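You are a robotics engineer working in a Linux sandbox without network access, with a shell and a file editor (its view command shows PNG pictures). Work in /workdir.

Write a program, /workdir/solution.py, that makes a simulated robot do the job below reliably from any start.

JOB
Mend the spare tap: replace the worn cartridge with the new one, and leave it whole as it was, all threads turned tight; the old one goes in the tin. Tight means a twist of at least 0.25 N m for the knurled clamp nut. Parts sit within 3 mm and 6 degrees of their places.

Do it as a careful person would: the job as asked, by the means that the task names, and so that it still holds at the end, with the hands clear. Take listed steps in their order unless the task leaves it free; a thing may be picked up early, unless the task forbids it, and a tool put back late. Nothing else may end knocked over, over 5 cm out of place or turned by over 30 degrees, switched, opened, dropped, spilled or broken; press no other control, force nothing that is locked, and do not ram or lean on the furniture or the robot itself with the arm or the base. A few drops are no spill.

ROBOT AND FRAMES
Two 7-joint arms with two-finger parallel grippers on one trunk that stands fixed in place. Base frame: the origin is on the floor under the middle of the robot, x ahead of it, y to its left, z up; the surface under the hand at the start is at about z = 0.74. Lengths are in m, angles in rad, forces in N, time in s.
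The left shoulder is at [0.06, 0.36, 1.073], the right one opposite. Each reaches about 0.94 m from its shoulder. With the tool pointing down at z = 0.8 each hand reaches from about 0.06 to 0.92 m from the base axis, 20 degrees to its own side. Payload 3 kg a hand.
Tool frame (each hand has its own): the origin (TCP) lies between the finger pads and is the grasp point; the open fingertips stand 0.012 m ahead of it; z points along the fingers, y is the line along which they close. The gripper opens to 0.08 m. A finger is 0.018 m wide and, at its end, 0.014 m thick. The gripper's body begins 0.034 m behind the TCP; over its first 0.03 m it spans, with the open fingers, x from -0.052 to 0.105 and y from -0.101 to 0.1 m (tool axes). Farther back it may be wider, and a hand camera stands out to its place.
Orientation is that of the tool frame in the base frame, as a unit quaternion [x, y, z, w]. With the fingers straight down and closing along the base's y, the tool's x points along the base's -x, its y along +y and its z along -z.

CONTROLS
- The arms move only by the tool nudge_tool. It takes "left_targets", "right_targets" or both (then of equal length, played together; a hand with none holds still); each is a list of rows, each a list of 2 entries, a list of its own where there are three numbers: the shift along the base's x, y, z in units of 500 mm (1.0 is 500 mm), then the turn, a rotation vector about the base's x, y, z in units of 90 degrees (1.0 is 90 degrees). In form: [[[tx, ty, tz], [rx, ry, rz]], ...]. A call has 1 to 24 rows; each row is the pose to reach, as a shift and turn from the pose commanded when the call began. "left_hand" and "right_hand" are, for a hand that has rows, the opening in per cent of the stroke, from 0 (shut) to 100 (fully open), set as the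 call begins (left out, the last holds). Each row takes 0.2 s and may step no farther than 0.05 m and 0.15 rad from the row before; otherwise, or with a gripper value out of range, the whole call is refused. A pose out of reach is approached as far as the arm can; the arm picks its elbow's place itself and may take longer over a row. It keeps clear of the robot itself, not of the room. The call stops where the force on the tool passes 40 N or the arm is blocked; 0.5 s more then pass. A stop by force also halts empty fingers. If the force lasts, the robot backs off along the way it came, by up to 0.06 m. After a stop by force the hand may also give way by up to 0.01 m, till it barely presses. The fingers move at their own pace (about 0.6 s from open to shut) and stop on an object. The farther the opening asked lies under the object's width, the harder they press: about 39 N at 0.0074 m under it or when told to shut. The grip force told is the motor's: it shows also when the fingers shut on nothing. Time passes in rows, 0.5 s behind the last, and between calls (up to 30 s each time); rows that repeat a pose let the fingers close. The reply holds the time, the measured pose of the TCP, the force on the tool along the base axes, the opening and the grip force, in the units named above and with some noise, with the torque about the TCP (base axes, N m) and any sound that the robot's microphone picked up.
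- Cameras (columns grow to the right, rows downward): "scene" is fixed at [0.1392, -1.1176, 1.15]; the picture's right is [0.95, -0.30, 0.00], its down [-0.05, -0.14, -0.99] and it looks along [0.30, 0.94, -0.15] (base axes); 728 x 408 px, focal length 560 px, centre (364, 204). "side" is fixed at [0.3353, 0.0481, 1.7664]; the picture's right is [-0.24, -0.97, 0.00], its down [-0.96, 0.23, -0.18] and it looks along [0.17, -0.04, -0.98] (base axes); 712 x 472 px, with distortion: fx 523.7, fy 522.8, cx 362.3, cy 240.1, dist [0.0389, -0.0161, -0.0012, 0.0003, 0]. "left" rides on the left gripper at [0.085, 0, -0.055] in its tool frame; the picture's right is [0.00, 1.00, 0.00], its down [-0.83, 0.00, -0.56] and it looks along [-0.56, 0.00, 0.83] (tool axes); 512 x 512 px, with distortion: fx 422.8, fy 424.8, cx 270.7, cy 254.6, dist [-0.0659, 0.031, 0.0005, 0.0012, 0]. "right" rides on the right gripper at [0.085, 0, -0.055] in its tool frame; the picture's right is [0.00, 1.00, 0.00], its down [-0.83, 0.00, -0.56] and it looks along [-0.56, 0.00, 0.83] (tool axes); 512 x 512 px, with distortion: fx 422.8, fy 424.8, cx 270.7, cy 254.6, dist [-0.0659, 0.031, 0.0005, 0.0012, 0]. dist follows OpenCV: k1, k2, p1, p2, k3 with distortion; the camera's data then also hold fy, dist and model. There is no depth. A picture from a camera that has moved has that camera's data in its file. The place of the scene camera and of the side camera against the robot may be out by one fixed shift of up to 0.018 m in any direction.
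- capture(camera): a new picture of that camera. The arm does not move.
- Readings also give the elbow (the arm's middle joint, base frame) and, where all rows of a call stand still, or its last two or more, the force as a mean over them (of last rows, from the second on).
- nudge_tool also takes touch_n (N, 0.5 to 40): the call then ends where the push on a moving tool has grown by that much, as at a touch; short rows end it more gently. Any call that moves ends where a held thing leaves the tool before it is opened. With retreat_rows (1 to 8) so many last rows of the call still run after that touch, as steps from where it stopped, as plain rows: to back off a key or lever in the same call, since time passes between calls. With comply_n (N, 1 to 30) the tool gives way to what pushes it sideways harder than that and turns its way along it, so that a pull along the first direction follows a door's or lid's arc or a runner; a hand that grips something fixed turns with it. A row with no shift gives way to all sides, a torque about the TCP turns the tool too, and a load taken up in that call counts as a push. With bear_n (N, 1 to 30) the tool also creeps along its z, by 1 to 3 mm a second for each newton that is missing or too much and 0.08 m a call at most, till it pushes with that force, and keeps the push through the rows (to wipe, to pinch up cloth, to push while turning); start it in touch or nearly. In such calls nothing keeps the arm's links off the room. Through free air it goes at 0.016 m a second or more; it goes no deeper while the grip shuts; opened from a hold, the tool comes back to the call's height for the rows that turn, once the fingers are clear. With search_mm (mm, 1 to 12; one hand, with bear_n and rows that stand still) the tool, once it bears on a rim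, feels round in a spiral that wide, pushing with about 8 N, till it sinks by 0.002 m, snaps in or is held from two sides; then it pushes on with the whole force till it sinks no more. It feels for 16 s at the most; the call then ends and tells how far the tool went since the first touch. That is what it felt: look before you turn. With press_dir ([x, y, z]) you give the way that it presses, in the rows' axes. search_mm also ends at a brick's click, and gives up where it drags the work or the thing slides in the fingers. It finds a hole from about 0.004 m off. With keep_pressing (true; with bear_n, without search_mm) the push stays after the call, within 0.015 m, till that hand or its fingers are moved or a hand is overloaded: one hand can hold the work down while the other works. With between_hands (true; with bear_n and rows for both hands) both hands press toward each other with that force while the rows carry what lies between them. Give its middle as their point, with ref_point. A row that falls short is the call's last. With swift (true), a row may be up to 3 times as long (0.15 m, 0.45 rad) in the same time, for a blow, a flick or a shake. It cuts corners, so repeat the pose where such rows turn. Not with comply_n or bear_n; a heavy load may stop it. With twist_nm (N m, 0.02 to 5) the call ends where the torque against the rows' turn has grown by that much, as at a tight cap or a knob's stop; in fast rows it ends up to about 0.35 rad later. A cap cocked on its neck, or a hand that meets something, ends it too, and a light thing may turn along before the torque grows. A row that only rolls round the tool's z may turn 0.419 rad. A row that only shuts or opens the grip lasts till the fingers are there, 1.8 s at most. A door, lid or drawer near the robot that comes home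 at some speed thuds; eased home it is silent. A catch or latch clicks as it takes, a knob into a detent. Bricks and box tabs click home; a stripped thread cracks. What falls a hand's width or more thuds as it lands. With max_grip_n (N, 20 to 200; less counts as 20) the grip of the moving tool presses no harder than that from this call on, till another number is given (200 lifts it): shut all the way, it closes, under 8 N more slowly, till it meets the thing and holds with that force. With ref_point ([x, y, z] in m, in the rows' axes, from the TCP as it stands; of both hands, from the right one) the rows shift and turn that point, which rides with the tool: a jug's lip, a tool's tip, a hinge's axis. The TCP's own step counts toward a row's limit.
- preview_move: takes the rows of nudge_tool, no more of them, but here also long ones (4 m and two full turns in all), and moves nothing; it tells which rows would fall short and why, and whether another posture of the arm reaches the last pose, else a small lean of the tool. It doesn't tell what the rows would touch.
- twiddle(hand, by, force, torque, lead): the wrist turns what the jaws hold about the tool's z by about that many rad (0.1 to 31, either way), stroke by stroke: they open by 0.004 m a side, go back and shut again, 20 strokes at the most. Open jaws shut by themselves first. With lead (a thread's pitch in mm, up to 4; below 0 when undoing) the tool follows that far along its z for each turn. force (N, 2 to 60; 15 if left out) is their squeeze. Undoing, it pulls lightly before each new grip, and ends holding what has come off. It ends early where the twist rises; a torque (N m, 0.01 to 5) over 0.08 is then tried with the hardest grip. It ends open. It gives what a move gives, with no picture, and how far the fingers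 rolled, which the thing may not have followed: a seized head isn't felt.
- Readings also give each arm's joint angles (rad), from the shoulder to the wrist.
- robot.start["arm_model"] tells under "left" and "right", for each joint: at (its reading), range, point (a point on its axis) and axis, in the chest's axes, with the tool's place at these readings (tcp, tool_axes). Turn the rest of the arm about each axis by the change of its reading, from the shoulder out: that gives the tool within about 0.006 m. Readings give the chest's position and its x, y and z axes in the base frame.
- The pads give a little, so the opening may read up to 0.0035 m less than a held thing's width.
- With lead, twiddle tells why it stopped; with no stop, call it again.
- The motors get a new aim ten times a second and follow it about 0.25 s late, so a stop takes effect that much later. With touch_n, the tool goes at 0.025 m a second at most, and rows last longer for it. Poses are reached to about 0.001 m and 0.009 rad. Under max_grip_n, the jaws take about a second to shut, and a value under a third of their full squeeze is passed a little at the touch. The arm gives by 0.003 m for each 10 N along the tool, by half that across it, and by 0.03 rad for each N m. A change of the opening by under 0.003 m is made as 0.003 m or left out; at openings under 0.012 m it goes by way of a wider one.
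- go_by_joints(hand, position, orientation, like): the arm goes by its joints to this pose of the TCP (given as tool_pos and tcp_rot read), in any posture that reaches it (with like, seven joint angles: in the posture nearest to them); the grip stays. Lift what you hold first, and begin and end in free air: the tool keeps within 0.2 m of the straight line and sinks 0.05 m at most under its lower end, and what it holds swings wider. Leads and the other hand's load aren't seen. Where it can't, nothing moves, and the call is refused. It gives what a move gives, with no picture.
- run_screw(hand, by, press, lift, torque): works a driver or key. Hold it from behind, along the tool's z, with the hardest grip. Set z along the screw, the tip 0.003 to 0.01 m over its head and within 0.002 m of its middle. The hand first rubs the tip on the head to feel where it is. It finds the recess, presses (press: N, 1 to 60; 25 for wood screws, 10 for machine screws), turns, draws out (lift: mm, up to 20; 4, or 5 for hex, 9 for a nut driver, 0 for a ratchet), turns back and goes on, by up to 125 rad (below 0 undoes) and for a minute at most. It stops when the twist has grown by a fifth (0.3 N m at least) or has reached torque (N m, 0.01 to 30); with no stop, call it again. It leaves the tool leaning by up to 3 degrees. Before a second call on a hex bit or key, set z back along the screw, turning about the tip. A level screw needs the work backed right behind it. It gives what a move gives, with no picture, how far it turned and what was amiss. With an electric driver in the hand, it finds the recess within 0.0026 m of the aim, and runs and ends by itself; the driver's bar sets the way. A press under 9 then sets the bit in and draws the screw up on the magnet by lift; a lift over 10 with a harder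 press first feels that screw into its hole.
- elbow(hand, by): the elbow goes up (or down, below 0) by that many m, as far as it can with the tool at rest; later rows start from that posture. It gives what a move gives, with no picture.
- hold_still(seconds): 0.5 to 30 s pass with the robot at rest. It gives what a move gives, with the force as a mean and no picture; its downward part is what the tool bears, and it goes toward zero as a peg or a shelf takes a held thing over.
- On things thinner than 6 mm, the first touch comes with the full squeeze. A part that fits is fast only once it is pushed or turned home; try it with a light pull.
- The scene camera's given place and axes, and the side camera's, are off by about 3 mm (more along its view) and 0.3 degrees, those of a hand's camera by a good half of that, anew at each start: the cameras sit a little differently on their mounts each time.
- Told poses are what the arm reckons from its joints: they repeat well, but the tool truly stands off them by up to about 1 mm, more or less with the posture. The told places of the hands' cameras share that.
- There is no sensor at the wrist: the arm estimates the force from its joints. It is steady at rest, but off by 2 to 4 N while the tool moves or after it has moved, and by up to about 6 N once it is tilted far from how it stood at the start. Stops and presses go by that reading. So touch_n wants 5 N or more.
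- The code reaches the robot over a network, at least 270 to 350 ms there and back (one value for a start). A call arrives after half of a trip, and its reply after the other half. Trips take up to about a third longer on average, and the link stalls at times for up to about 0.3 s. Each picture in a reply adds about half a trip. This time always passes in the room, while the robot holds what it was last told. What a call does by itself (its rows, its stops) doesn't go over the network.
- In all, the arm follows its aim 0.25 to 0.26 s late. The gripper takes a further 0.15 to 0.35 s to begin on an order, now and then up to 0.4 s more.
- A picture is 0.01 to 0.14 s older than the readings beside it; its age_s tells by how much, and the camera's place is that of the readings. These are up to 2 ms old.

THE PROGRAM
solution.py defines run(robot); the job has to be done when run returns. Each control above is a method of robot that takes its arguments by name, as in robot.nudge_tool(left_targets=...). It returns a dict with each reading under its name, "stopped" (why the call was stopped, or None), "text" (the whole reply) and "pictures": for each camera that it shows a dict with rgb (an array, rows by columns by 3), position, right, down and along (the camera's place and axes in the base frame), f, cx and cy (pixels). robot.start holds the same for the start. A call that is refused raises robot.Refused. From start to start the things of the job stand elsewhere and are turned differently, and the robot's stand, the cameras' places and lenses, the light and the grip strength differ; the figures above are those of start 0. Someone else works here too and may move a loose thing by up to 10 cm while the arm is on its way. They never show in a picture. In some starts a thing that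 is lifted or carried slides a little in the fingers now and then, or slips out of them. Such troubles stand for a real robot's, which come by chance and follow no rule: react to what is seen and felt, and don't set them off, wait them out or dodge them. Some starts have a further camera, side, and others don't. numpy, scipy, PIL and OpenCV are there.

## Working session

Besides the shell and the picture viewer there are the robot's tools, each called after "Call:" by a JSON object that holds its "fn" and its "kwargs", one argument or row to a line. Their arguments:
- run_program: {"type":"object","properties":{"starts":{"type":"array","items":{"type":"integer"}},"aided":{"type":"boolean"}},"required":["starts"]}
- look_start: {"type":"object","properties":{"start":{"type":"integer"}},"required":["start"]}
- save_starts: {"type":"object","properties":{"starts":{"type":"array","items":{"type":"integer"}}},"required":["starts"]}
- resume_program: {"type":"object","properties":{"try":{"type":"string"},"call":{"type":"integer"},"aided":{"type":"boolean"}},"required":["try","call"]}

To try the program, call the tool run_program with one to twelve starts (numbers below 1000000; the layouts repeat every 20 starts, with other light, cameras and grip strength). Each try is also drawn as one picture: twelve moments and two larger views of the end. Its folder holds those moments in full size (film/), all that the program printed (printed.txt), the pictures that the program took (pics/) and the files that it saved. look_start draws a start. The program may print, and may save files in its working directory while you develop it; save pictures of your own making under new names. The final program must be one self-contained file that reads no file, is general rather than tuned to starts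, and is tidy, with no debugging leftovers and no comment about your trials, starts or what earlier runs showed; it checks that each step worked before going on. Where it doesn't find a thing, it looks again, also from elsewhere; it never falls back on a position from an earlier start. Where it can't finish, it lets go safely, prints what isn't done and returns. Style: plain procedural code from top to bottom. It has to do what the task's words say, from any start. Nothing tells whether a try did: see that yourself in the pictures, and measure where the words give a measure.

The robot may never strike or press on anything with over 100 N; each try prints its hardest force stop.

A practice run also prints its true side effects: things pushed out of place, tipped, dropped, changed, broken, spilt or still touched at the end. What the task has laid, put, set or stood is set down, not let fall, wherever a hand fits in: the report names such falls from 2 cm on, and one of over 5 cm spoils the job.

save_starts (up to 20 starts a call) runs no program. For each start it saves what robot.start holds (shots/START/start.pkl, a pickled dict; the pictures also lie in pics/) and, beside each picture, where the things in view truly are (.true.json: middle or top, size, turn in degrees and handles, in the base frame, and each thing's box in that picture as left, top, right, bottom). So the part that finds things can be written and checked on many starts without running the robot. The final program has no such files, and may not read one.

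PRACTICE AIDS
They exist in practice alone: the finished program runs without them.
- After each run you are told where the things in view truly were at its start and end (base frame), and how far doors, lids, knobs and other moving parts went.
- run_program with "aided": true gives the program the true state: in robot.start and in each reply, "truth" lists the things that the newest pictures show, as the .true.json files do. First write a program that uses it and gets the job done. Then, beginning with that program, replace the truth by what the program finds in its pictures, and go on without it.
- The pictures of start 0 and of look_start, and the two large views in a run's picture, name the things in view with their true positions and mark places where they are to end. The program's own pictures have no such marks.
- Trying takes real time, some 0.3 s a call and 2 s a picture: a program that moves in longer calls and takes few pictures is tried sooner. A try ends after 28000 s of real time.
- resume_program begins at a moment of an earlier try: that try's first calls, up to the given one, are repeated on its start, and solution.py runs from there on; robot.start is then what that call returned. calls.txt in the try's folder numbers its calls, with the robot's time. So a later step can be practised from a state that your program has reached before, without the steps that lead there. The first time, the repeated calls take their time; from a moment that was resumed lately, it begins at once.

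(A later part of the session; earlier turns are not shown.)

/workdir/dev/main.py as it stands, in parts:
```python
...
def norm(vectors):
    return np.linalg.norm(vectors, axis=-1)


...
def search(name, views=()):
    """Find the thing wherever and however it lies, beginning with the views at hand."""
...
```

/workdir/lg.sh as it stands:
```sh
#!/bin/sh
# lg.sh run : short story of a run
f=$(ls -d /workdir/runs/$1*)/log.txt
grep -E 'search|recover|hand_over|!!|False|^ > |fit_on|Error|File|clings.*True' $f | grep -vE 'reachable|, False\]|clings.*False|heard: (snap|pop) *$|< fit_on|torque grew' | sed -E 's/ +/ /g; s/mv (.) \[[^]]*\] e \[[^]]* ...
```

Call:
{"fn": "run_program", "kwargs": {
  "starts": [61,67,52,45,84,85,86,87],
  "aided": true
}}

```text
start 61: the program ran to its end; ended at 726 s after 400 calls; force stops 0; side effects: none; picture: runs/040_start61/film.png
truly, at the start (base frame, m): new cartridge middle [0.664, 0.03, 0.776], turned 111.0 degrees; dome cover middle [0.583, -0.05, 0.842], turned -90.0 degrees; spare tap lever middle [0.55, -0.05, 0.876], turned -90.0 degrees; scrap tray top [0.514, 0.106, 0.744], turned -175.0 degrees; swivel spout middle [0.53, 0.232, 0.825], turned -90.0 degrees; filter housing middle [0.673, 0.24, 0.798], turned -90.0 degrees; spout holder middle [0.548, 0.232, 0.751], turned -90.0 degrees; tin middle [0.514, 0.106, 0.753], turned -175.0 degrees; centring ring middle [0.433, 0.244, 0.746], turned -90.0 degrees; filter housing middle [0.673, 0.33, 0.798], turned -90.0 degrees; centring ring middle [0.433, 0.322, 0.746], turned -90.0 degrees; centring ring middle [0.433, 0.4, 0.746], turned -90.0 degrees; filter housing middle [0.673, 0.42, 0.798], turned -90.0 degrees; filter base middle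 [0.553, 0.46, 0.763], turned -90.0 degrees; brown pizza box lid flap middle [0.735, -0.381, 0.741], turned to 0.0 degrees (shut 90.0, open 0.0); brown pizza box left lid wing middle [0.629, -0.49, 0.741], turned to 0.0 degrees (shut 90.0, open 0.0)
truly, at the end (base frame, m): new cartridge middle [0.583, -0.05, 0.841], turned 111.0 degrees; dome cover middle [0.583, -0.05, 0.842], turned -90.0 degrees; spare tap lever middle [0.55, -0.05, 0.876], turned -90.0 degrees; worn cartridge middle [0.513, 0.107, 0.78], turned -85.0 degrees; scrap tray top [0.514, 0.106, 0.744], turned -175.0 degrees; centring ring middle [0.433, 0.4, 0.746], turned -90.0 degrees; centring ring middle [0.433, 0.322, 0.746], turned -90.0 degrees; swivel spout middle [0.53, 0.232, 0.825], turned -90.0 degrees; housing seal middle [0.433, 0.501, 0.743], turned -90.0 degrees; centring ring middle [0.433, 0.244, 0.746], turned -90.0 degrees; filter base middle [0.553, 0.46, 0.763], turned -90.0 degrees; housing seal middle [0.433, 0.588, 0.743], turned -90.0 degrees; filter housing middle [0.673, 0.42, 0.798], turned -90.0 degrees; spout holder middle [0.548, 0.232, 0.751], turned -90.0 degrees; filter housing middle [0.673, 0.33, 0.798], turned -90.0 degrees; brown pizza box left lid wing middle [0.629, -0.49, 0.741], turned to 0.0 degrees (shut 90.0, open 0.0)
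truly, parts that move: brown pizza box lid flap turns from 90 (shut) to 0 (open) degrees: 0 at the start, 0 to 0 on the way, 0 at the end; brown pizza box left lid wing turns from 90 (shut) to 0 (open) degrees: 0 at the start, 0 to 0 on the way, 0 at the end; brown pizza box lid turns from 90 (shut) to 0 (open) degrees: 0 at the start, 0 to 0 on the way, 0 at the end
The tap is mended, and the worn cartridge is in the tin.

start 67: the program ran to its end; ended at 977 s after 525 calls; force stops 2, the hardest at 40 N; side effects: none; picture: runs/040_start67/film.png
truly, at the start (base frame, m): new cartridge middle [0.608, 0.23, 0.776], turned -172.0 degrees; dome cover middle [0.533, 0.05, 0.842], turned -90.0 degrees; spare tap lever middle [0.5, 0.05, 0.876], turned -90.0 degrees; scrap tray top [0.598, -0.085, 0.744], turned -90.0 degrees; swivel spout middle [0.48, 0.332, 0.825], turned -90.0 degrees; filter housing middle [0.623, 0.34, 0.798], turned -90.0 degrees; brown pizza box lid flap middle [0.685, -0.281, 0.741], turned to 0.0 degrees (shut 90.0, open 0.0); filter housing middle [0.623, 0.43, 0.798], turned -90.0 degrees; tin middle [0.598, -0.085, 0.753], turned -90.0 degrees; spout holder middle [0.498, 0.332, 0.751], turned -90.0 degrees; brown pizza box lid middle [0.685, -0.393, 0.741], turned to 0.0 degrees (shut 90.0, open 0.0); brown pizza box left lid wing middle [0.578, -0.39, 0.741], turned to 0.0 degrees (shut 90.0, open 0.0); filter housing middle [0.623, 0.52, 0.798], turned -90.0 degrees; brown pizza box right lid wing middle [0.792, -0.39, 0.741], turned to 0.0 degrees (shut 90.0, open 0.0); centring ring middle [0.383, 0.344, 0.746], turned -90.0 degrees; leaflet middle [0.837, 0.06, 0.873], turned -77.0 degrees
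truly, at the end (base frame, m): new cartridge middle [0.533, 0.05, 0.841], turned 164.0 degrees; dome cover middle [0.533, 0.05, 0.842], turned -90.0 degrees; spare tap lever middle [0.5, 0.05, 0.876], turned -89.0 degrees; worn cartridge middle [0.598, -0.085, 0.78], turned -88.0 degrees; scrap tray top [0.598, -0.085, 0.744], turned -90.0 degrees; swivel spout middle [0.48, 0.332, 0.825], turned -90.0 degrees; centring ring middle [0.383, 0.422, 0.746], turned -90.0 degrees; centring ring middle [0.383, 0.344, 0.746], turned -90.0 degrees; centring ring middle [0.383, 0.5, 0.746], turned -90.0 degrees; spout holder middle [0.498, 0.332, 0.751], turned -90.0 degrees; filter housing middle [0.623, 0.43, 0.798], turned -90.0 degrees; filter housing middle [0.623, 0.34, 0.798], turned -90.0 degrees; filter base middle [0.503, 0.56, 0.763], turned -90.0 degrees; housing seal middle [0.383, 0.601, 0.743], turned -90.0 degrees; filter housing middle [0.623, 0.52, 0.798], turned -90.0 degrees; brown pizza box left lid wing middle [0.578, -0.39, 0.741], turned to 0.0 degrees (shut 90.0, open 0.0)
truly, parts that move: brown pizza box lid flap turns from 90 (shut) to 0 (open) degrees: 0 at the start, 0 to 0 on the way, 0 at the end; brown pizza box lid turns from 90 (shut) to 0 (open) degrees: 0 at the start, 0 to 0 on the way, 0 at the end; brown pizza box left lid wing turns from 90 (shut) to 0 (open) degrees: 0 at the start, 0 to 0 on the way, 0 at the end; brown pizza box right lid wing turns from 90 (shut) to 0 (open) degrees: 0 at the start, 0 to 0 on the way, 0 at the end; brown pizza box left back ear turns from 90 (shut) to 0 (open) degrees: 0 at the start, 0 to 0 on the way, 0 at the end
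The lever slipped from the fingers.
The new cartridge slipped from the fingers.
The tap is mended, and the worn cartridge is in the tin.

start 52: the program ran to its end; ended at 791 s after 459 calls; force stops 0; side effects: none; picture: runs/040_start52/film.png
truly, at the start (base frame, m): new cartridge middle [0.554, 0.099, 0.776], turned -168.0 degrees; dome cover middle [0.583, 0.0, 0.842], turned -90.0 degrees; spare tap lever middle [0.55, 0.0, 0.876], turned -90.0 degrees; scrap tray top [0.648, -0.135, 0.744], turned -90.0 degrees; swivel spout middle [0.53, 0.282, 0.825], turned -90.0 degrees; filter housing middle [0.673, 0.29, 0.798], turned -90.0 degrees; filter housing middle [0.673, 0.38, 0.798], turned -90.0 degrees; spout holder middle [0.548, 0.282, 0.751], turned -90.0 degrees; filter housing middle [0.673, 0.47, 0.798], turned -90.0 degrees; centring ring middle [0.433, 0.294, 0.746], turned -90.0 degrees; centring ring middle [0.433, 0.372, 0.746], turned -90.0 degrees; brown pizza box left lid wing middle [0.629, -0.44, 0.741], turned to 0.0 degrees (shut 90.0, open 0.0); filter base middle [0.553, 0.51, 0.763], turned -90.0 degrees; brown pizza box lid flap middle [0.735, -0.331, 0.741], turned to 0.0 degrees (shut 90.0, open 0.0); centring ring middle [0.433, 0.45, 0.746], turned -90.0 degrees; tin middle [0.648, -0.135, 0.753], turned -90.0 degrees
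truly, at the end (base frame, m): new cartridge middle [0.583, 0.0, 0.841], turned -168.0 degrees; dome cover middle [0.583, 0.0, 0.842], turned -90.0 degrees; spare tap lever middle [0.55, 0.0, 0.876], turned -90.0 degrees; worn cartridge middle [0.648, -0.134, 0.78], turned -104.0 degrees; scrap tray top [0.648, -0.135, 0.744], turned -90.0 degrees; swivel spout middle [0.53, 0.282, 0.825], turned -90.0 degrees; centring ring middle [0.433, 0.372, 0.746], turned -90.0 degrees; centring ring middle [0.433, 0.45, 0.746], turned -90.0 degrees; centring ring middle [0.433, 0.294, 0.746], turned -90.0 degrees; housing seal middle [0.433, 0.551, 0.743], turned -90.0 degrees; filter base middle [0.553, 0.51, 0.763], turned -90.0 degrees; spout holder middle [0.548, 0.282, 0.751], turned -90.0 degrees; filter housing middle [0.673, 0.38, 0.798], turned -90.0 degrees; housing seal middle [0.433, 0.638, 0.743], turned -90.0 degrees; filter housing middle [0.673, 0.47, 0.798], turned -90.0 degrees; filter housing middle [0.673, 0.29, 0.798], turned -90.0 degrees
truly, parts that move: brown pizza box left lid wing turns from 90 (shut) to 0 (open) degrees: 0 at the start, 0 to 0 on the way, 0 at the end; brown pizza box lid flap turns from 90 (shut) to 0 (open) degrees: 0 at the start, 0 to 0 on the way, 0 at the end; brown pizza box lid turns from 90 (shut) to 0 (open) degrees: 0 at the start, 0 to 0 on the way, 0 at the end; brown pizza box left back ear turns from 90 (shut) to 0 (open) degrees: 0 at the start, 0 to 0 on the way, 0 at the end; brown pizza box right lid wing turns from 90 (shut) to 0 (open) degrees: 0 at the start, 0 to 0 on the way, 0 at the end
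The worn cartridge slipped from the fingers.
The tap is mended, and the worn cartridge is in the tin.

start 45: the program ran to its end; ended at 695 s after 391 calls; force stops 0; side effects: none; picture: runs/040_start45/film.png
truly, at the start (base frame, m): new cartridge middle [0.347, -0.05, 0.776], turned 147.0 degrees; dome cover middle [0.533, 0.0, 0.842], turned -90.0 degrees; spare tap lever middle [0.5, 0.0, 0.876], turned -90.0 degrees; scrap tray top [0.534, 0.119, 0.744], turned -168.0 degrees; swivel spout middle [0.48, 0.282, 0.825], turned -90.0 degrees; filter housing middle [0.623, 0.29, 0.798], turned -90.0 degrees; filter housing middle [0.623, 0.38, 0.798], turned -90.0 degrees; spout holder middle [0.498, 0.282, 0.751], turned -90.0 degrees; tin middle [0.534, 0.119, 0.753], turned -168.0 degrees; centring ring middle [0.383, 0.294, 0.746], turned -90.0 degrees; filter housing middle [0.623, 0.47, 0.798], turned -90.0 degrees; centring ring middle [0.383, 0.372, 0.746], turned -90.0 degrees; brown pizza box lid flap middle [0.685, -0.331, 0.741], turned to 0.0 degrees (shut 90.0, open 0.0); brown pizza box left lid wing middle [0.579, -0.44, 0.741], turned to 0.0 degrees (shut 90.0, open 0.0)
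truly, at the end (base frame, m): new cartridge middle [0.533, 0.0, 0.841], turned 147.0 degrees; dome cover middle [0.533, 0.0, 0.842], turned -90.0 degrees; spare tap lever middle [0.5, 0.0, 0.876], turned -90.0 degrees; worn cartridge middle [0.536, 0.119, 0.78], turned -80.0 degrees; scrap tray top [0.534, 0.119, 0.744], turned -168.0 degrees; swivel spout middle [0.48, 0.282, 0.825], turned -90.0 degrees; centring ring middle [0.383, 0.372, 0.746], turned -90.0 degrees; centring ring middle [0.383, 0.45, 0.746], turned -90.0 degrees; centring ring middle [0.383, 0.294, 0.746], turned -90.0 degrees; housing seal middle [0.383, 0.551, 0.743], turned -90.0 degrees; filter base middle [0.503, 0.51, 0.763], turned -90.0 degrees; filter housing middle [0.623, 0.38, 0.798], turned -90.0 degrees; spout holder middle [0.498, 0.282, 0.751], turned -90.0 degrees; filter housing middle [0.623, 0.47, 0.798], turned -90.0 degrees; filter housing middle [0.623, 0.29, 0.798], turned -90.0 degrees; brown pizza box left lid wing middle [0.579, -0.44, 0.741], turned to 0.0 degrees (shut 90.0, open 0.0)
truly, parts that move: brown pizza box lid flap turns from 90 (shut) to 0 (open) degrees: 0 at the start, 0 to 0 on the way, 0 at the end; brown pizza box left lid wing turns from 90 (shut) to 0 (open) degrees: 0 at the start, 0 to 0 on the way, 0 at the end; brown pizza box left back ear turns from 90 (shut) to 0 (open) degrees: 0 at the start, 0 to 0 on the way, 0 at the end; brown pizza box lid turns from 90 (shut) to 0 (open) degrees: 0 at the start, 0 to 0 on the way, 0 at the end; brown pizza box right lid wing turns from 90 (shut) to 0 (open) degrees: 0 at the start, 0 to 0 on the way, 0 at the end
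The tap is mended, and the worn cartridge is in the tin.

start 84: the program ran to its end; ended at 1082 s after 613 calls; force stops 0; side effects: none; picture: runs/040_start84/film.png
truly, at the start (base frame, m): new cartridge middle [0.489, -0.05, 0.776], turned -16.0 degrees; dome cover middle [0.533, 0.05, 0.842], turned -90.0 degrees; spare tap lever middle [0.5, 0.05, 0.876], turned -90.0 degrees; scrap tray top [0.598, -0.085, 0.744], turned -90.0 degrees; brown pizza box lid flap middle [0.685, -0.281, 0.741], turned to 0.0 degrees (shut 90.0, open 0.0); brown pizza box left lid wing middle [0.578, -0.39, 0.741], turned to 0.0 degrees (shut 90.0, open 0.0); swivel spout middle [0.48, 0.332, 0.825], turned -90.0 degrees; brown pizza box lid middle [0.685, -0.393, 0.741], turned to 0.0 degrees (shut 90.0, open 0.0); tin middle [0.598, -0.085, 0.753], turned -90.0 degrees; filter housing middle [0.623, 0.34, 0.798], turned -90.0 degrees; brown pizza box right lid wing middle [0.792, -0.39, 0.741], turned to 0.0 degrees (shut 90.0, open 0.0); brown pizza box left back ear middle [0.569, -0.51, 0.741], turned to 0.0 degrees (shut 90.0, open 0.0); brown pizza box back wall middle [0.685, -0.51, 0.741], turned to -0.0 degrees (shut 90.0, open 0.0); filter housing middle [0.623, 0.43, 0.798], turned -90.0 degrees; spout holder middle [0.498, 0.332, 0.751], turned -90.0 degrees
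truly, at the end (base frame, m): new cartridge middle [0.533, 0.05, 0.841], turned -16.0 degrees; dome cover middle [0.533, 0.05, 0.842], turned 177.0 degrees; spare tap lever middle [0.5, 0.05, 0.876], turned -90.0 degrees; worn cartridge middle [0.598, -0.086, 0.78], turned -88.0 degrees; scrap tray top [0.598, -0.085, 0.744], turned -90.0 degrees; swivel spout middle [0.48, 0.332, 0.825], turned -90.0 degrees; centring ring middle [0.383, 0.422, 0.746], turned -90.0 degrees; centring ring middle [0.383, 0.344, 0.746], turned -90.0 degrees; centring ring middle [0.383, 0.5, 0.746], turned -90.0 degrees; spout holder middle [0.498, 0.332, 0.751], turned -90.0 degrees; filter housing middle [0.623, 0.43, 0.798], turned -90.0 degrees; filter housing middle [0.623, 0.34, 0.798], turned -90.0 degrees; filter base middle [0.503, 0.56, 0.763], turned -90.0 degrees; housing seal middle [0.383, 0.601, 0.743], turned -90.0 degrees; filter housing middle [0.623, 0.52, 0.798], turned -90.0 degrees; brown pizza box left lid wing middle [0.578, -0.39, 0.741], turned to 0.0 degrees (shut 90.0, open 0.0)
truly, parts that move: brown pizza box lid flap turns from 90 (shut) to 0 (open) degrees: 0 at the start, 0 to 0 on the way, 0 at the end; brown pizza box left lid wing turns from 90 (shut) to 0 (open) degrees: 0 at the start, 0 to 0 on the way, 0 at the end; brown pizza box lid turns from 90 (shut) to 0 (open) degrees: 0 at the start, 0 to 0 on the way, 0 at the end; brown pizza box right lid wing turns from 90 (shut) to 0 (open) degrees: 0 at the start, 0 to 0 on the way, 0 at the end; brown pizza box left back ear turns from 90 (shut) to 0 (open) degrees: 0 at the start, 0 to 0 on the way, 0 at the end; brown pizza box back wall turns from 90 (shut) to 0 (open) degrees: -0 at the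 start, -0 to -0 on the way, -0 at the end
The clamp nut slipped from the fingers.
The tap is mended, and the worn cartridge is in the tin.

start 85: the program ran to its end; ended at 761 s after 437 calls; force stops 0; side effects: none; picture: runs/040_start85/film.png
truly, at the start (base frame, m): new cartridge middle [0.347, -0.05, 0.776], turned 147.0 degrees; dome cover middle [0.533, 0.0, 0.842], turned -90.0 degrees; spare tap lever middle [0.5, 0.0, 0.876], turned -90.0 degrees; scrap tray top [0.534, 0.119, 0.744], turned -168.0 degrees; filter housing middle [0.623, 0.29, 0.798], turned -90.0 degrees; swivel spout middle [0.48, 0.282, 0.825], turned -90.0 degrees; filter housing middle [0.623, 0.38, 0.798], turned -90.0 degrees; filter housing middle [0.623, 0.47, 0.798], turned -90.0 degrees; spout holder middle [0.498, 0.282, 0.751], turned -90.0 degrees; tin middle [0.534, 0.119, 0.753], turned -168.0 degrees; leaflet middle [0.772, -0.006, 0.873], turned -86.0 degrees; centring ring middle [0.383, 0.294, 0.746], turned -90.0 degrees; leaflet middle [0.817, 0.51, 0.873], turned -90.0 degrees; centring ring middle [0.383, 0.372, 0.746], turned -90.0 degrees; filter base middle [0.503, 0.51, 0.763], turned -90.0 degrees
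truly, at the end (base frame, m): new cartridge middle [0.533, 0.0, 0.841], turned 148.0 degrees; dome cover middle [0.533, 0.0, 0.842], turned 149.0 degrees; spare tap lever middle [0.5, 0.0, 0.876], turned -90.0 degrees; worn cartridge middle [0.534, 0.119, 0.78], turned -81.0 degrees; scrap tray top [0.534, 0.119, 0.744], turned -168.0 degrees; swivel spout middle [0.48, 0.282, 0.825], turned -90.0 degrees; centring ring middle [0.383, 0.372, 0.746], turned -90.0 degrees; centring ring middle [0.383, 0.45, 0.746], turned -90.0 degrees; centring ring middle [0.383, 0.294, 0.746], turned -90.0 degrees; housing seal middle [0.383, 0.551, 0.743], turned -90.0 degrees; filter base middle [0.503, 0.51, 0.763], turned -90.0 degrees; filter housing middle [0.623, 0.38, 0.798], turned -90.0 degrees; spout holder middle [0.498, 0.282, 0.751], turned -90.0 degrees; filter housing middle [0.623, 0.47, 0.798], turned -90.0 degrees; filter housing middle [0.623, 0.29, 0.798], turned -90.0 degrees; brown pizza box left lid wing middle [0.579, -0.44, 0.741], turned to 0.0 degrees (shut 90.0, open 0.0)
truly, parts that move: brown pizza box left lid wing turns from 90 (shut) to 0 (open) degrees: 0 at the start, 0 to 0 on the way, 0 at the end; brown pizza box left back ear turns from 90 (shut) to 0 (open) degrees: 0 at the start, 0 to 0 on the way, 0 at the end; brown pizza box lid flap turns from 90 (shut) to 0 (open) degrees: 0 at the start, 0 to 0 on the way, 0 at the end; brown pizza box lid turns from 90 (shut) to 0 (open) degrees: 0 at the start, 0 to 0 on the way, 0 at the end
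The worn cartridge slipped from the fingers.
The tap is mended, and the worn cartridge is in the tin.

start 86: the program ran to its end; ended at 916 s after 551 calls; force stops 0; side effects: none; picture: runs/040_start86/film.png
truly, at the start (base frame, m): new cartridge middle [0.631, -0.012, 0.776], turned -133.0 degrees; dome cover middle [0.533, -0.1, 0.842], turned -90.0 degrees; spare tap lever middle [0.5, -0.1, 0.876], turned -90.0 degrees; scrap tray top [0.598, -0.235, 0.744], turned -90.0 degrees; swivel spout middle [0.48, 0.182, 0.825], turned -90.0 degrees; filter housing middle [0.623, 0.19, 0.798], turned -90.0 degrees; filter housing middle [0.623, 0.28, 0.798], turned -90.0 degrees; spout holder middle [0.498, 0.182, 0.751], turned -90.0 degrees; centring ring middle [0.383, 0.194, 0.746], turned -90.0 degrees; filter housing middle [0.623, 0.37, 0.798], turned -90.0 degrees; centring ring middle [0.383, 0.272, 0.746], turned -90.0 degrees; centring ring middle [0.383, 0.35, 0.746], turned -90.0 degrees; filter base middle [0.503, 0.41, 0.763], turned -90.0 degrees
truly, at the end (base frame, m): new cartridge middle [0.533, -0.1, 0.841], turned -132.0 degrees; dome cover middle [0.533, -0.1, 0.842], turned -1.0 degrees; spare tap lever middle [0.5, -0.099, 0.876], turned -91.0 degrees; worn cartridge middle [0.597, -0.233, 0.78], turned 151.0 degrees; scrap tray top [0.598, -0.235, 0.744], turned -90.0 degrees; centring ring middle [0.383, 0.35, 0.746], turned -90.0 degrees; housing seal middle [0.383, 0.451, 0.743], turned -90.0 degrees; filter base middle [0.503, 0.41, 0.763], turned -90.0 degrees; centring ring middle [0.383, 0.272, 0.746], turned -90.0 degrees; swivel spout middle [0.48, 0.182, 0.825], turned -90.0 degrees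; housing seal middle [0.383, 0.538, 0.743], turned -90.0 degrees; filter housing middle [0.623, 0.37, 0.798], turned -90.0 degrees; centring ring middle [0.383, 0.194, 0.746], turned -90.0 degrees; filter housing middle [0.623, 0.28, 0.798], turned -90.0 degrees; carbon cartridge middle [0.623, 0.487, 0.795], turned -90.0 degrees; housing seal middle [0.383, 0.625, 0.743], turned -90.0 degrees
truly, parts that move: brown pizza box left lid wing turns from 90 (shut) to 0 (open) degrees: 0 at the start, 0 to 0 on the way, 0 at the end; brown pizza box lid flap turns from 90 (shut) to 0 (open) degrees: 0 at the start, 0 to 0 on the way, 0 at the end; brown pizza box lid turns from 90 (shut) to 0 (open) degrees: 0 at the start, 0 to 0 on the way, 0 at the end
The dome cover slipped from the fingers.
The tap is mended, and the worn cartridge is in the tin.

start 87: the program ran to its end; ended at 908 s after 552 calls; force stops 0; side effects: none; picture: runs/040_start87/film.png
truly, at the start (base frame, m): new cartridge middle [0.608, 0.23, 0.776], turned -172.0 degrees; dome cover middle [0.533, 0.05, 0.842], turned -90.0 degrees; spare tap lever middle [0.5, 0.05, 0.876], turned -90.0 degrees; scrap tray top [0.598, -0.085, 0.744], turned -90.0 degrees; swivel spout middle [0.48, 0.332, 0.825], turned -90.0 degrees; filter housing middle [0.623, 0.34, 0.798], turned -90.0 degrees; spout holder middle [0.498, 0.332, 0.751], turned -90.0 degrees; centring ring middle [0.383, 0.344, 0.746], turned -90.0 degrees; filter housing middle [0.623, 0.43, 0.798], turned -90.0 degrees; tin middle [0.598, -0.085, 0.753], turned -90.0 degrees; centring ring middle [0.383, 0.422, 0.746], turned -90.0 degrees; brown pizza box lid flap middle [0.685, -0.281, 0.741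], turned to 0.0 degrees (shut 90.0, open 0.0); filter housing middle [0.623, 0.52, 0.798], turned -90.0 degrees; brown pizza box left lid wing middle [0.578, -0.39, 0.741], turned to 0.0 degrees (shut 90.0, open 0.0); centring ring middle [0.383, 0.5, 0.746], turned -90.0 degrees; brown pizza box lid middle [0.685, -0.393, 0.741], turned to 0.0 degrees (shut 90.0, open 0.0)
truly, at the end (base frame, m): new cartridge middle [0.533, 0.05, 0.841], turned 165.0 degrees; dome cover middle [0.533, 0.05, 0.842], turned -90.0 degrees; spare tap lever middle [0.5, 0.05, 0.876], turned -90.0 degrees; worn cartridge middle [0.598, -0.085, 0.78], turned -96.0 degrees; scrap tray top [0.598, -0.085, 0.744], turned -90.0 degrees; swivel spout middle [0.48, 0.332, 0.825], turned -90.0 degrees; centring ring middle [0.383, 0.422, 0.746], turned -90.0 degrees; centring ring middle [0.383, 0.344, 0.746], turned -90.0 degrees; centring ring middle [0.383, 0.5, 0.746], turned -90.0 degrees; spout holder middle [0.498, 0.332, 0.751], turned -90.0 degrees; filter housing middle [0.623, 0.43, 0.798], turned -90.0 degrees; filter housing middle [0.623, 0.34, 0.798], turned -90.0 degrees; filter base middle [0.503, 0.56, 0.763], turned -90.0 degrees; housing seal middle [0.383, 0.601, 0.743], turned -90.0 degrees; filter housing middle [0.623, 0.52, 0.798], turned -90.0 degrees; brown pizza box left lid wing middle [0.578, -0.39, 0.741], turned to 0.0 degrees (shut 90.0, open 0.0)
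truly, parts that move: brown pizza box lid flap turns from 90 (shut) to 0 (open) degrees: 0 at the start, 0 to 0 on the way, 0 at the end; brown pizza box left lid wing turns from 90 (shut) to 0 (open) degrees: 0 at the start, 0 to 0 on the way, 0 at the end; brown pizza box lid turns from 90 (shut) to 0 (open) degrees: 0 at the start, 0 to 0 on the way, 0 at the end; brown pizza box left back ear turns from 90 (shut) to 0 (open) degrees: 0 at the start, 0 to 0 on the way, 0 at the end; brown pizza box right lid wing turns from 90 (shut) to 0 (open) degrees: 0 at the start, 0 to 0 on the way, 0 at the end; brown pizza box back wall turns from 90 (shut) to 0 (open) degrees: -0 at the start, -0 to -0 on the way, -0 at the end
The tap is mended, and the worn cartridge is in the tin.
```

```bash
cd /workdir; for d in runs/040_start*; do echo "== $(basename $d) s$(grep -c '> screw_on' $d/log.txt) p$(grep -c '> pinch_to' $d/log.txt): $(grep -E 'cartridge_offset \[v[0-9]+, ' $d/log.txt | sed -E 's/.*off (\[[^]]*\]).*/\1/; s/ +/ /g' | tr '\n' ' ')"; done; for s in 67 84 85 86; do echo "== $s"; ./lg.sh 040_start$s 200 60 | grep -vE '> survey|> withdraw|> check_tin' ; done | head -120
```

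```text
== 040_start45 s1 p1: [-0.25 -0.18] [0.19 0.16] [0.17 0.02] 
== 040_start52 s1 p1: [0.28 0.32] [-0.07 0.01] [-0.12 0.02] 
== 040_start61 s1 p1: [-0.35 -0.15] [ 0.09 -0.08] [0.03 0.01] 
== 040_start67 s1 p1: [-0.57 0.12] [ 0.15 -0.02] [ 0.1 -0.01] 
== 040_start84 s1 p2: [ 0.57 -0.46] [-0.33 0.36] [-0.02 0.03] [-0.04 0.03] 
== 040_start85 s1 p1: [-0.4 -0.17] [-0.15 -0.02] [-0.11 0.08] 
== 040_start86 s1 p3: [0.85 0.07] [-0.08 -0.43] [-0.1 0.31] [-0.01 -0.05] [-0.06 0.05] 
== 040_start87 s1 p3: [-0.28 -0.47] [0.26 0.28] [-0.38 -0.27] [0.11 0.04] [0.05 0.02] 
== 67
 > lay_aside lever t=55
 mv l F [0.0, -0.6, -0.9] Tz -0.03 w 0.0 j7 0.145 !! stopped in row 4 (left hand): the held thing left the tool; the commanded pose is now the measured one
 !! Dropped in set_down: lever
 > recover lever t=83
 > search lever t=86
 < search -> None [0.6076 0.1973 0.74 ] tilt 0.0 yaw -16.1 TRUE [0.575, 0.205, 0.753] foot 0.740 tilt 0 yaw -17.0 cpu 11.3
 < recover -> None cpu 11.3
 = track lever -> False v28 merit 0.29 [0.6079 0.1976 0.7398] tilt 0.0 yaw -16.4 TRUE [0.575, 0.205, 0.753] foot 0.740 tilt 0 yaw -17.0 
 > search lever t=133
 < search -> None [0.6076 0.1974 0.74 ] tilt 0.0 yaw -16.1 TRUE [0.575, 0.205, 0.753] foot 0.740 tilt 0 yaw -17.0 cpu 13.2
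 = track lever -> False v37 merit 0.30 [0.6079 0.1977 0.7398] tilt 0.0 yaw -16.4 TRUE [0.575, 0.205, 0.753] foot 0.740 tilt 0 yaw -17.0 
 > search lever t=185
 < search -> None [0.6074 0.1973 0.74 ] tilt 0.0 yaw -16.1 TRUE [0.575, 0.205, 0.753] foot 0.740 tilt 0 yaw -17.0 cpu 12.3
 = track lever -> False v46 merit 0.32 [0.6079 0.1974 0.7399] tilt 0.0 yaw -16.4 TRUE [0.575, 0.205, 0.753] foot 0.740 tilt 0 yaw -17.0 
 > search lever t=235
 < search -> None [0.6076 0.1973 0.74 ] tilt 0.0 yaw -16.1 TRUE [0.575, 0.205, 0.753] foot 0.740 tilt 0 yaw -17.0 cpu 12.1
 = look_in_hand left -> [v56, [0.6113 0.1814 0.7768] tilt 0.1 yaw -16.3] seen False merit [0.43, 0.7, 0.57, 0.41] grip [ 3.4 0.4 22.3] pitch 24.0 TRUE [0.579, 0.19, 0.79] foot 0.777 tilt 0 yaw -16.0 
 = look_in_hand left -> [v57, [0.5041 0.2011 0.7602] tilt 0.2 yaw -29.4] seen False merit [0.43, 0.7, 0.57, 0.41] grip [ 3.4 0.4 22.3] pitch 24.0 TRUE [0.475, 0.217, 0.773] foot 0.760 tilt 0 yaw -29.0
 = look_in_hand left -> [v58, [0.504 0.2017 0.7397] tilt 0.1 yaw -29.5] seen False merit [0.43, 0.7, 0.57, 0.41] grip [ 3.4 0.4 22.3] pitch 24.0 TRUE [0.474, 0.217, 0.753] foot 0.740 tilt 0 yaw -30.0 
 > lay_aside dome t=312
 > lay_aside nut t=352
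 > lay_aside worn t=447
 > fit_on new t=483
 !! Dropped in put_on: new
 > recover new t=507
 mv l F [-1.4, 0.8, -0.8] Tz -0.01 w 0.0 j7 -1.054 !! heard: thud stopped in row 1 (left hand): the held thing left the tool; the commanded pose is now the measured one
 > search new t=509
 < search -> None [0.5844 0.2205 0.7579] tilt 90.6 yaw 43.5 TRUE [0.555, 0.197, 0.758] foot 0.734 tilt 90 yaw 218.0 cpu 2.9
 < recover -> None cpu 2.9
 = look_in_hand left -> [v92, [0.5834 0.22 0.7972] tilt 90.5 yaw 44.5] seen False merit [0.14, 0.16, 0.57, 0.58] grip [21.4 0.5 4.8] pitch -90.0 TRUE [0.555, 0.197, 0.798] foot 0.774 tilt 90 yaw 218.0
 > hand_over left t=558
 = look_in_hand left -> [v93, [0.4205 0.0756 1.0399] tilt 89.9 yaw -24.4] seen False merit [0.14, 0.16, 0.57, 0.58] grip [21.4 0.5 4.8] pitch -90.0 TRUE [0.419, 0.039, 1.04] foot 1.016 tilt 89 yaw -89
 < hand_over -> right 
 > fit_on nut t=664
 mv l F [-1.3, 0.0, 0.6] Tz -0.6 w 0.0483 j7 -1.239 !! stopped in row 1 (left hand): the force on the tool passed its limit at 40 N (the readings are from after the 
 > fit_on dome t=829
 mv l F [-0.3, -0.6, 0.5] Tz -0.14 w 0.0286 j7 0.483 !! heard: snap stopped in row 20 (left hand): the force on the tool passed its limit at 40 N (the readings are from after the
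 > fit_on lever t=892
== 84
 > lay_aside lever t=56
 > lay_aside dome t=105
 > lay_aside nut t=144
 > lay_aside worn t=241
 > fit_on new t=277
 > fit_on nut t=552
 mv l F [-0.6, -1.7, -0.7] Tz -0.03 w 0.0031 j7 -0.415 !! heard: thud stopped in row 5 (left hand): the held thing left the tool; the commanded pose is now the measured one
 !! Dropped in put_on: nut
 > recover nut t=576
 > search nut t=580
 < search -> None [0.7451 0.3045 0.765 ] tilt 180.0 yaw -180.0 TRUE [0.745, 0.305, 0.753] foot 0.740 tilt 180 yaw 86.0 cpu 2.3
 < recover -> None cpu 2.3
 > search nut t=611
 < search -> None [0.7452 0.3044 0.765 ] tilt 180.0 yaw -180.0 TRUE [0.745, 0.305, 0.753] foot 0.740 tilt 180 yaw 86.0 cpu 2.5
 > search nut t=646
 < search -> None [0.7451 0.3045 0.765 ] tilt 180.0 yaw -180.0 TRUE [0.745, 0.305, 0.753] foot 0.740 tilt 180 yaw 86.0 cpu 2.4
 > hand_over left t=688
 < hand_over -> right 
 > fit_on dome t=876
 = track dome -> False v114 merit 0.03 [0.4045 0.0693 0.7401] tilt 0.0 yaw -87.5 TRUE [0.399, -0.028, 0.759] foot 0.740 tilt 0 yaw 266.0 
 > search dome t=888
 < search -> None [ 0.3986 -0.0286 0.74 ] tilt 0.0 yaw 0.0 TRUE [0.399, -0.028, 0.759] foot 0.740 tilt 0 yaw 266.0 cpu 4.1
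 > fit_on lever t=990
== 85
 > lay_aside lever t=53
 > lay_aside dome t=100
 > lay_aside nut t=141
 > lay_aside worn t=233
 mv l F [0.0, 0.6, 0.3] Tz -0.09 w 0.0 j7 -0.225 !! stopped in row 8 (left hand): the held thing left the tool; the commanded pose is now the measured one
 !! Dropped in pick_up: worn
 > recover worn t=248
 > search worn t=251
 < search -> None [ 0.5335 -0.0006 0.805 ] tilt 0.0 yaw -0.0 TRUE [0.533, 0.0, 0.841] foot 0.805 tilt 0 yaw 0.0 cpu 3.5
 < recover -> None cpu 3.5
 > fit_on new t=308
 > fit_on nut t=403
 > fit_on dome t=575
 = track dome -> False v84 merit 0.02 [0.4036 0.0776 0.74 ] tilt 0.0 yaw -112.8 TRUE [0.392, 0.165, 0.759] foot 0.740 tilt 0 yaw 239.0 
 > search dome t=593
 < search -> None [0.3919 0.164 0.74 ] tilt 0.0 yaw -0.0 TRUE [0.392, 0.165, 0.759] foot 0.740 tilt 0 yaw 239.0 cpu 4.1
 > fit_on lever t=680
== 86
 > lay_aside lever t=54
 > lay_aside dome t=100
 > lay_aside nut t=140
 > lay_aside worn t=234
 > fit_on new t=274
 > fit_on nut t=564
 > fit_on dome t=731
 mv r F [-0.4, 0.0, 0.6] Tz 0.0 w 0.0516 j7 -1.438 !! stopped in row 7 (right hand): the held thing left the tool; the commanded pose is now the measured one
 !! Dropped in pick_up: dome
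 !! Dropped in fetch: dome
 > recover dome t=753
 > search dome t=757
 < search -> None [ 0.4042 -0.1394 0.74 ] tilt 0.0 yaw -0.0 TRUE [0.404, -0.139, 0.759] foot 0.740 tilt 0 yaw 88.0 cpu 3.9
 < recover -> None cpu 3.9
 > fit_on lever t=842
```

```bash
cd /workdir && grep -n -B8 -A5 'passed its limit' runs/040_start67/log.txt | sed -E 's/ +/ /g' | cut -c1-240 | head -40; echo; awk '/> recover nut/{f=1} /> hand_over/{f=0} f' runs/040_start84/log.txt | sed -E 's/ +/ /g' | grep -vE 'reachable|best_poses' | grep -vE 'mv . \[[^]]* (1\.04|0\.94) ' | cut -c1-220 | head -60
```

```text
505- mv l [0.5342 0.0513 0.8462 0. 0. 0.4107] e [ 0.1 -0.5 -0.1] [-0.2 -0.3 0. ] F [4.0, -1.3, 0.1] Tz 0.03 w 0.0491 j7 0.634
506- mv l [ 0.5328 0.0502 0.8454 -0.0024 0.0015 -2.7166] e [0. 0. 0.] [0. 0. 0.] F [1.6, -1.7, 0.6] Tz -0.39 w 0.0491 j7 -2.19 !! stopped in row 16 (left hand): the torque grew by the amount asked; the commanded pose is now the measured one
507- > tighten left t=778
508- mv l [ 0.5328 0.0502 0.8454 -0.0024 0.0015 -2.7166] e [0. 0. 0.] [-0. 0.1 0.6] F [-0.2, -0.3, -0.6] Tz -0.03 w 0.061 j7 -2.178
509- mv l [ 0.5342 0.0513 0.8454 0. 0. -1.5893] e [-0. 0.5 0.1] [-0.2 0.1 0.9] F [0.9, -0.3, -1.2] Tz -0.1 w 0.061 j7 -1.155
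510- mv l [ 0.5342 0.0513 0.8454 0. 0. -1.5893] e [-0.5 0.3 0. ] [-0.2 0.2 0.4] F [-1.6, 1.0, 0.4] Tz -0.24 w 0.0489 j7 -1.164
511- mv l [ 0.5342 0.0513 0.8454 0. 0. -1.6243] e [-0.5 -0.2 0.1] [-0.3 0. 1.4] F [-3.3, -0.4, -1.1] Tz 0.23 w 0.0489 j7 -1.178
512- mv l [ 0.5342 0.0513 0.8454 0. 0. -1.6593] e [-0.5 -0.6 0.1] [-0.1 0.1 1.5] F [-3.7, -2.2, -0.4] Tz 0.23 w 0.0486 j7 -1.203
513: mv l [ 0.5337 0.0504 0.8458 -0.0027 0.003 -1.6699] e [0. 0. 0.] [0. 0. 0.] F [-1.3, 0.0, 0.6] Tz -0.6 w 0.0483 j7 -1.239 !! stopped in row 1 (left hand): the force on the tool passed its limit at 40 N (the readings are from after the 
514- mv l [ 0.5337 0.0504 0.8458 -0.0027 0.003 -1.7049] e [0. 0.1 0. ] [-0.1 0.1 1.4] F [-0.4, -0.2, -0.7] Tz 0.44 w 0.0483 j7 -1.248
515- mv l [ 0.5337 0.0504 0.8458 -0.0027 0.003 -1.7399] e [0. 0.2 0. ] [0.1 0.1 1.5] F [-2.6, 0.3, -0.6] Tz 0.54 w 0.0483 j7 -1.274
516- mv l [ 0.5337 0.0504 0.8458 -0.0027 0.003 -1.7749] e [0. 0.3 0. ] [ 0.2 -0. 1.6] F [0.4, -1.0, -0.2] Tz 0.7 w 0.0483 j7 -1.302
517- mv l [ 0.5337 0.0504 0.8458 -0.0027 0.003 -1.8099] e [0. 0.4 0. ] [-0.1 0.1 1.8] F [-2.8, 0.0, -0.5] Tz 0.81 w 0.0483 j7 -1.337
518- mv l [ 0.5337 0.0504 0.8458 -0.0027 0.003 -1.8099] e [0. 0.4 0. ] [-0.1 0.1 0.1] F [-0.4, -0.1, -0.4] Tz -0.15 w 0.0653 j7 -1.365
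--
578- = clings left -> False 
579- mv l [ 0.5348 0.0514 0.8976 0. 0. -1.0483] e [ 0.1 -1.2 -0.2] [ 0.3 -0. -0. ] F [-0.2, -0.1, -0.9] Tz 0.03 w 0.0721 j7 -0.511
580- < let_go -> None 
581- < put_on -> True 
582- > press_home dome t=870
583- mv l [ 0.5348 0.0514 0.901 0. 0. -1.0483] e [-0.2 -1.1 -0.6] [ 0.3 -0. -0. ] F [-0.5, 0.0, -1.5] Tz -0.17 w 0.0721 j7 -0.51
584- mv l [0.5342 0.0513 0.901 0. 0. 0.008 ] e [-0.4 -0.7 -0.6] [ 0. -0. 0.] F [-0.1, -1.2, -0.5] Tz 0.11 w 0.0284 j7 0.499
585- mv l [0.5342 0.0513 0.892 0. 0. 0.008 ] e [-0.5 -0.4 -0.3] [-0. 0.1 0. ] F [-0.3, -1.3, 1.9] Tz 0.17 w 0.0284 j7 0.494
586: mv l [ 0.5349 0.0501 0.8728 -0. 0.002 0.008 ] e [0. 0. 0.] [0. 0. 0.] F [-0.3, -0.6, 0.5] Tz -0.14 w 0.0286 j7 0.483 !! heard: snap stopped in row 20 (left hand): the force on the tool passed its limit at 40 N (the readings are from af
587- mv l [ 0.5349 0.0501 0.892 -0. 0.002 0.008 ] e [-0.4 0.1 -0.4] [ 0. -0.1 0. ] F [0.2, 0.2, -2.5] Tz -0.12 w 0.0284 j7 0.496
588- mv l [ 0.5349 0.0501 0.892 -0. 0.002 0.008 ] e [ 0. -0.1 0.4] [ 0. -0.1 0. ] F [-0.1, 0.1, -2.5] Tz -0.17 w 0.0799 j7 0.496
589- mv l [ 0.5349 0.0501 0.901 -0. 0.002 0.008 ] e [-0.1 0.2 0.4] [ 0. -0.1 0. ] F [0.1, 0.4, -1.9] Tz -0.11 w 0.0799 j7 0.501
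590- mv l [0.5342 0.0513 0.93 0. 0. 0.4107] e [-0.6 -0. -0.2] [-0.1 -0. -0.2] F [0.4, 0.1, -0.9] Tz -0.13 w 0.0799 j7 0.906
591- mv l [ 0.5342 0.0513 0.93 0. 0. -1.5893] e [-0.4 -0.1 0.1] [ 0.1 -0.1 -0.2] F [-0.4, -0.3, 0.0] Tz -0.02 w 0.0799 j7 -1.023

 > recover nut t=576
 > search nut t=580
 < search -> None [0.7451 0.3045 0.765 ] tilt 180.0 yaw -180.0 TRUE [0.745, 0.305, 0.753] foot 0.740 tilt 180 yaw 86.0 cpu 2.3
 < recover -> None cpu 2.3
 > fetch nut t=601
 > pick_up nut t=601
 > reach_for nut t=601
 = plan_grasp nut -> [left, [ 0.7451 0.3045 0.76 0. 0. -0.8552], 0.0650, 0.0490, False] 
 mv l [ 0.7451 0.3045 0.901 0. 0. -0.8552] e [0.2 0.2 0.2] [ 0.1 0.2 -0.3] F [0.1, -0.6, 0.8] Tz 0.08 w 0.0647 j7 -0.74
 mv l [ 0.7451 0.3045 0.8813 0. 0. -0.8552] e [-0.3 0.3 -0. ] [ 0.1 0.2 -0.2] F [-0.5, -1.3, 0.4] Tz 0.04 w 0.0647 j7 -0.75
 mv l [ 0.7451 0.3045 0.9213 0. 0. -0.8552] e [-0.3 0.6 0.5] [ 0.1 0.2 -0.2] F [0.7, 0.3, -1.4] Tz 0.12 w 0.0647 j7 -0.752
 > search nut t=611
 < search -> None [0.7452 0.3044 0.765 ] tilt 180.0 yaw -180.0 TRUE [0.745, 0.305, 0.753] foot 0.740 tilt 180 yaw 86.0 cpu 2.5
 = plan_grasp nut -> [left, [ 0.7452 0.3044 0.76 -0. 0. -0.1629], 0.0650, 0.0490, False] 
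 mv l [ 0.7452 0.3044 0.901 -0. 0. -0.1629] e [ 0.2 -0. 0.2] [-0.1 0.2 -0.2] F [-0.3, -0.5, 1.2] Tz -0.07 w 0.0647 j7 -0.138
 mv l [ 0.7452 0.3044 0.797 -0. 0. -0.1629] e [ 1. -0. -0.] [ 0.3 0.4 -0.1] F [0.5, -1.2, 1.6] Tz 0.23 w 0.0647 j7 -0.141
 mv l [ 0.7452 0.3044 0.837 -0. 0. -0.1629] e [ 0.4 0.2 -0.1] [ 0.3 0.3 -0.1] F [0.6, -0.9, -1.1] Tz 0.12 w 0.0647 j7 -0.138
 > search nut t=646
 mv l [ 0.7452 0.3044 0.901 -0. 0. -0.1629] e [ 0.7 -0. -0.3] [ 0.3 0.3 -0.1] F [-0.2, -1.9, 0.0] Tz 0.2 w 0.0647 j7 -0.129
 < search -> None [0.7451 0.3045 0.765 ] tilt 180.0 yaw -180.0 TRUE [0.745, 0.305, 0.753] foot 0.740 tilt 180 yaw 86.0 cpu 2.4
 = plan_grasp nut -> [left, [0.7451 0.3045 0.76 0. 0. 1.0494], 0.0650, 0.0490, False] 
 mv l [0.7451 0.3045 0.901 0. 0. 1.0494] e [ 0.6 -0.5 0.2] [-0.4 0.4 -0.3] F [0.3, -0.9, -0.5] Tz 0.2 w 0.0647 j7 0.932
 mv l [0.7451 0.3045 0.791 0. 0. 1.0494] e [ 0.8 -0.2 0.1] [-0.4 0.3 -0.4] F [-0.6, -1.2, 1.8] Tz 0.2 w 0.0647 j7 0.894
 = track nut -> True v94 merit 0.54 [0.7455 0.3044 0.7655] tilt 179.9 yaw -180.0 TRUE [0.745, 0.305, 0.753] foot 0.740 tilt 180 yaw 86.0 
 mv l [0.7455 0.3045 0.7915 0. 0. 1.0494] e [ 0.4 -0.2 -0.3] [-0.3 0.3 -0.4] F [-1.0, -1.2, 1.8] Tz 0.2 w 0.0647 j7 0.894
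 mv l [ 0.7455 0.3045 0.7605 0.0011 -0.0005 1.0494] e [ 0.5 -0.6 -0.3] [-0.4 0.2 -0.4] F [0.5, -2.1, 1.8] Tz -0.01 w 0.0647 j7 0.888
 = track nut -> True v95 merit 0.49 [0.7452 0.304 0.7659] tilt 180.0 yaw -180.0 TRUE [0.745, 0.305, 0.753] foot 0.740 tilt 180 yaw 86.0 
 mv l [ 0.7447 0.3045 0.7605 0.0011 -0.0005 1.0494] e [ 0.7 -0.2 -0.1] [-0.5 0.5 -0.2] F [0.8, -1.7, 1.1] Tz -0.02 w 0.0647 j7 0.888
 mv l [ 0.7447 0.3045 0.7605 0.0011 -0.0005 1.0494] e [ 0.5 -0.2 -0.2] [-0.4 0.4 -0.2] F [0.3, -1.5, 1.0] Tz -0.04 w 0.0489 j7 0.888
 < reach_for -> [left, False] cpu 6.9
 mv l [ 0.7447 0.3045 0.8005 0.0011 -0.0005 1.0494] e [0.8 0.1 0.1] [-0.5 0.5 -0.3] F [-0.1, -0.1, -1.2] Tz 0.06 w 0.0489 j7 0.901
 = look_in_hand left -> [v96, [0.7461 0.3038 0.8064] tilt 179.8 yaw 179.9] seen True merit [0.47, 0.42, 0.14, 0.13] grip [ 0.4 -0.9 -5.8] pitch -179.6 TRUE [0.746, 0.305, 0.793] foot 0.780 tilt 180 yaw 86.0 
 < pick_up -> left cpu 7.0
```

```bash
cd /workdir && cat > /tmp/tm.py <<'E'
import glob,re,numpy as np
H={'lever':0.026,'dome':0.037,'nut':0.025,'worn':0.072,'new':0.072,'tin':0.026}
rows=[]
for f in sorted(glob.glob('/workdir/runs/0[34]*_start*/log.txt')):
    for l in open(f):
        m=re.search(r'= track (\w+) -> (\w+) v(\d+) merit ([\d.]+) \[([^]]*)\] tilt ([\d.]+) yaw ([-\d.]+) TRUE \[([^]]*)\] foot ([\d.]+) tilt (\d+) yaw ([-\d.]+)',l)
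        if not m: continue
        n=m[1]; p=np.array(m[5].split(),float); t=np.array(m[8].split(','),float); tilt=float(m[6]); yaw=np.radians(float(m[7]))
        if n=='lever': p[:2]-=0.033*np.array([np.cos(yaw),np.sin(yaw)])*np.cos(np.radians(tilt))**0*(1 if tilt<90 else 1)
        d=np.linalg.norm(p[:2]-t[:2])
        rows.append((n,float(m[4]),d,tilt,f.split('/')[3],m[3]))
print(len(rows))
for r in sorted(rows,key=lambda r:r[1]):
    if r[1]<0.42: print('%s %.2f d=%.3f tilt %.0f %s v%s'%r)
E
python3 /tmp/tm.py | head -90
```

```text
1461
dome 0.02 d=0.084 tilt 0 035_start51 v95
dome 0.02 d=0.088 tilt 0 040_start85 v84
dome 0.03 d=0.059 tilt 0 032_start49 v111
lever 0.03 d=0.089 tilt 0 038_start62 v87
dome 0.03 d=0.097 tilt 0 040_start84 v114
dome 0.04 d=0.087 tilt 0 038_start68 v82
lever 0.05 d=0.066 tilt 0 038_start70 v89
nut 0.05 d=0.098 tilt 0 039_start79 v62
nut 0.05 d=0.073 tilt 0 039_start83 v64
nut 0.06 d=0.062 tilt 0 038_start69 v69
lever 0.29 d=0.002 tilt 0 040_start67 v28
lever 0.30 d=0.002 tilt 0 040_start67 v37
lever 0.32 d=0.002 tilt 0 040_start67 v46
lever 0.36 d=0.000 tilt 180 039_start76 v111
worn 0.37 d=0.004 tilt 3 038_start67 v45
lever 0.38 d=0.001 tilt 180 038_start60 v92
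lever 0.41 d=0.001 tilt 0 040_start67 v55
```

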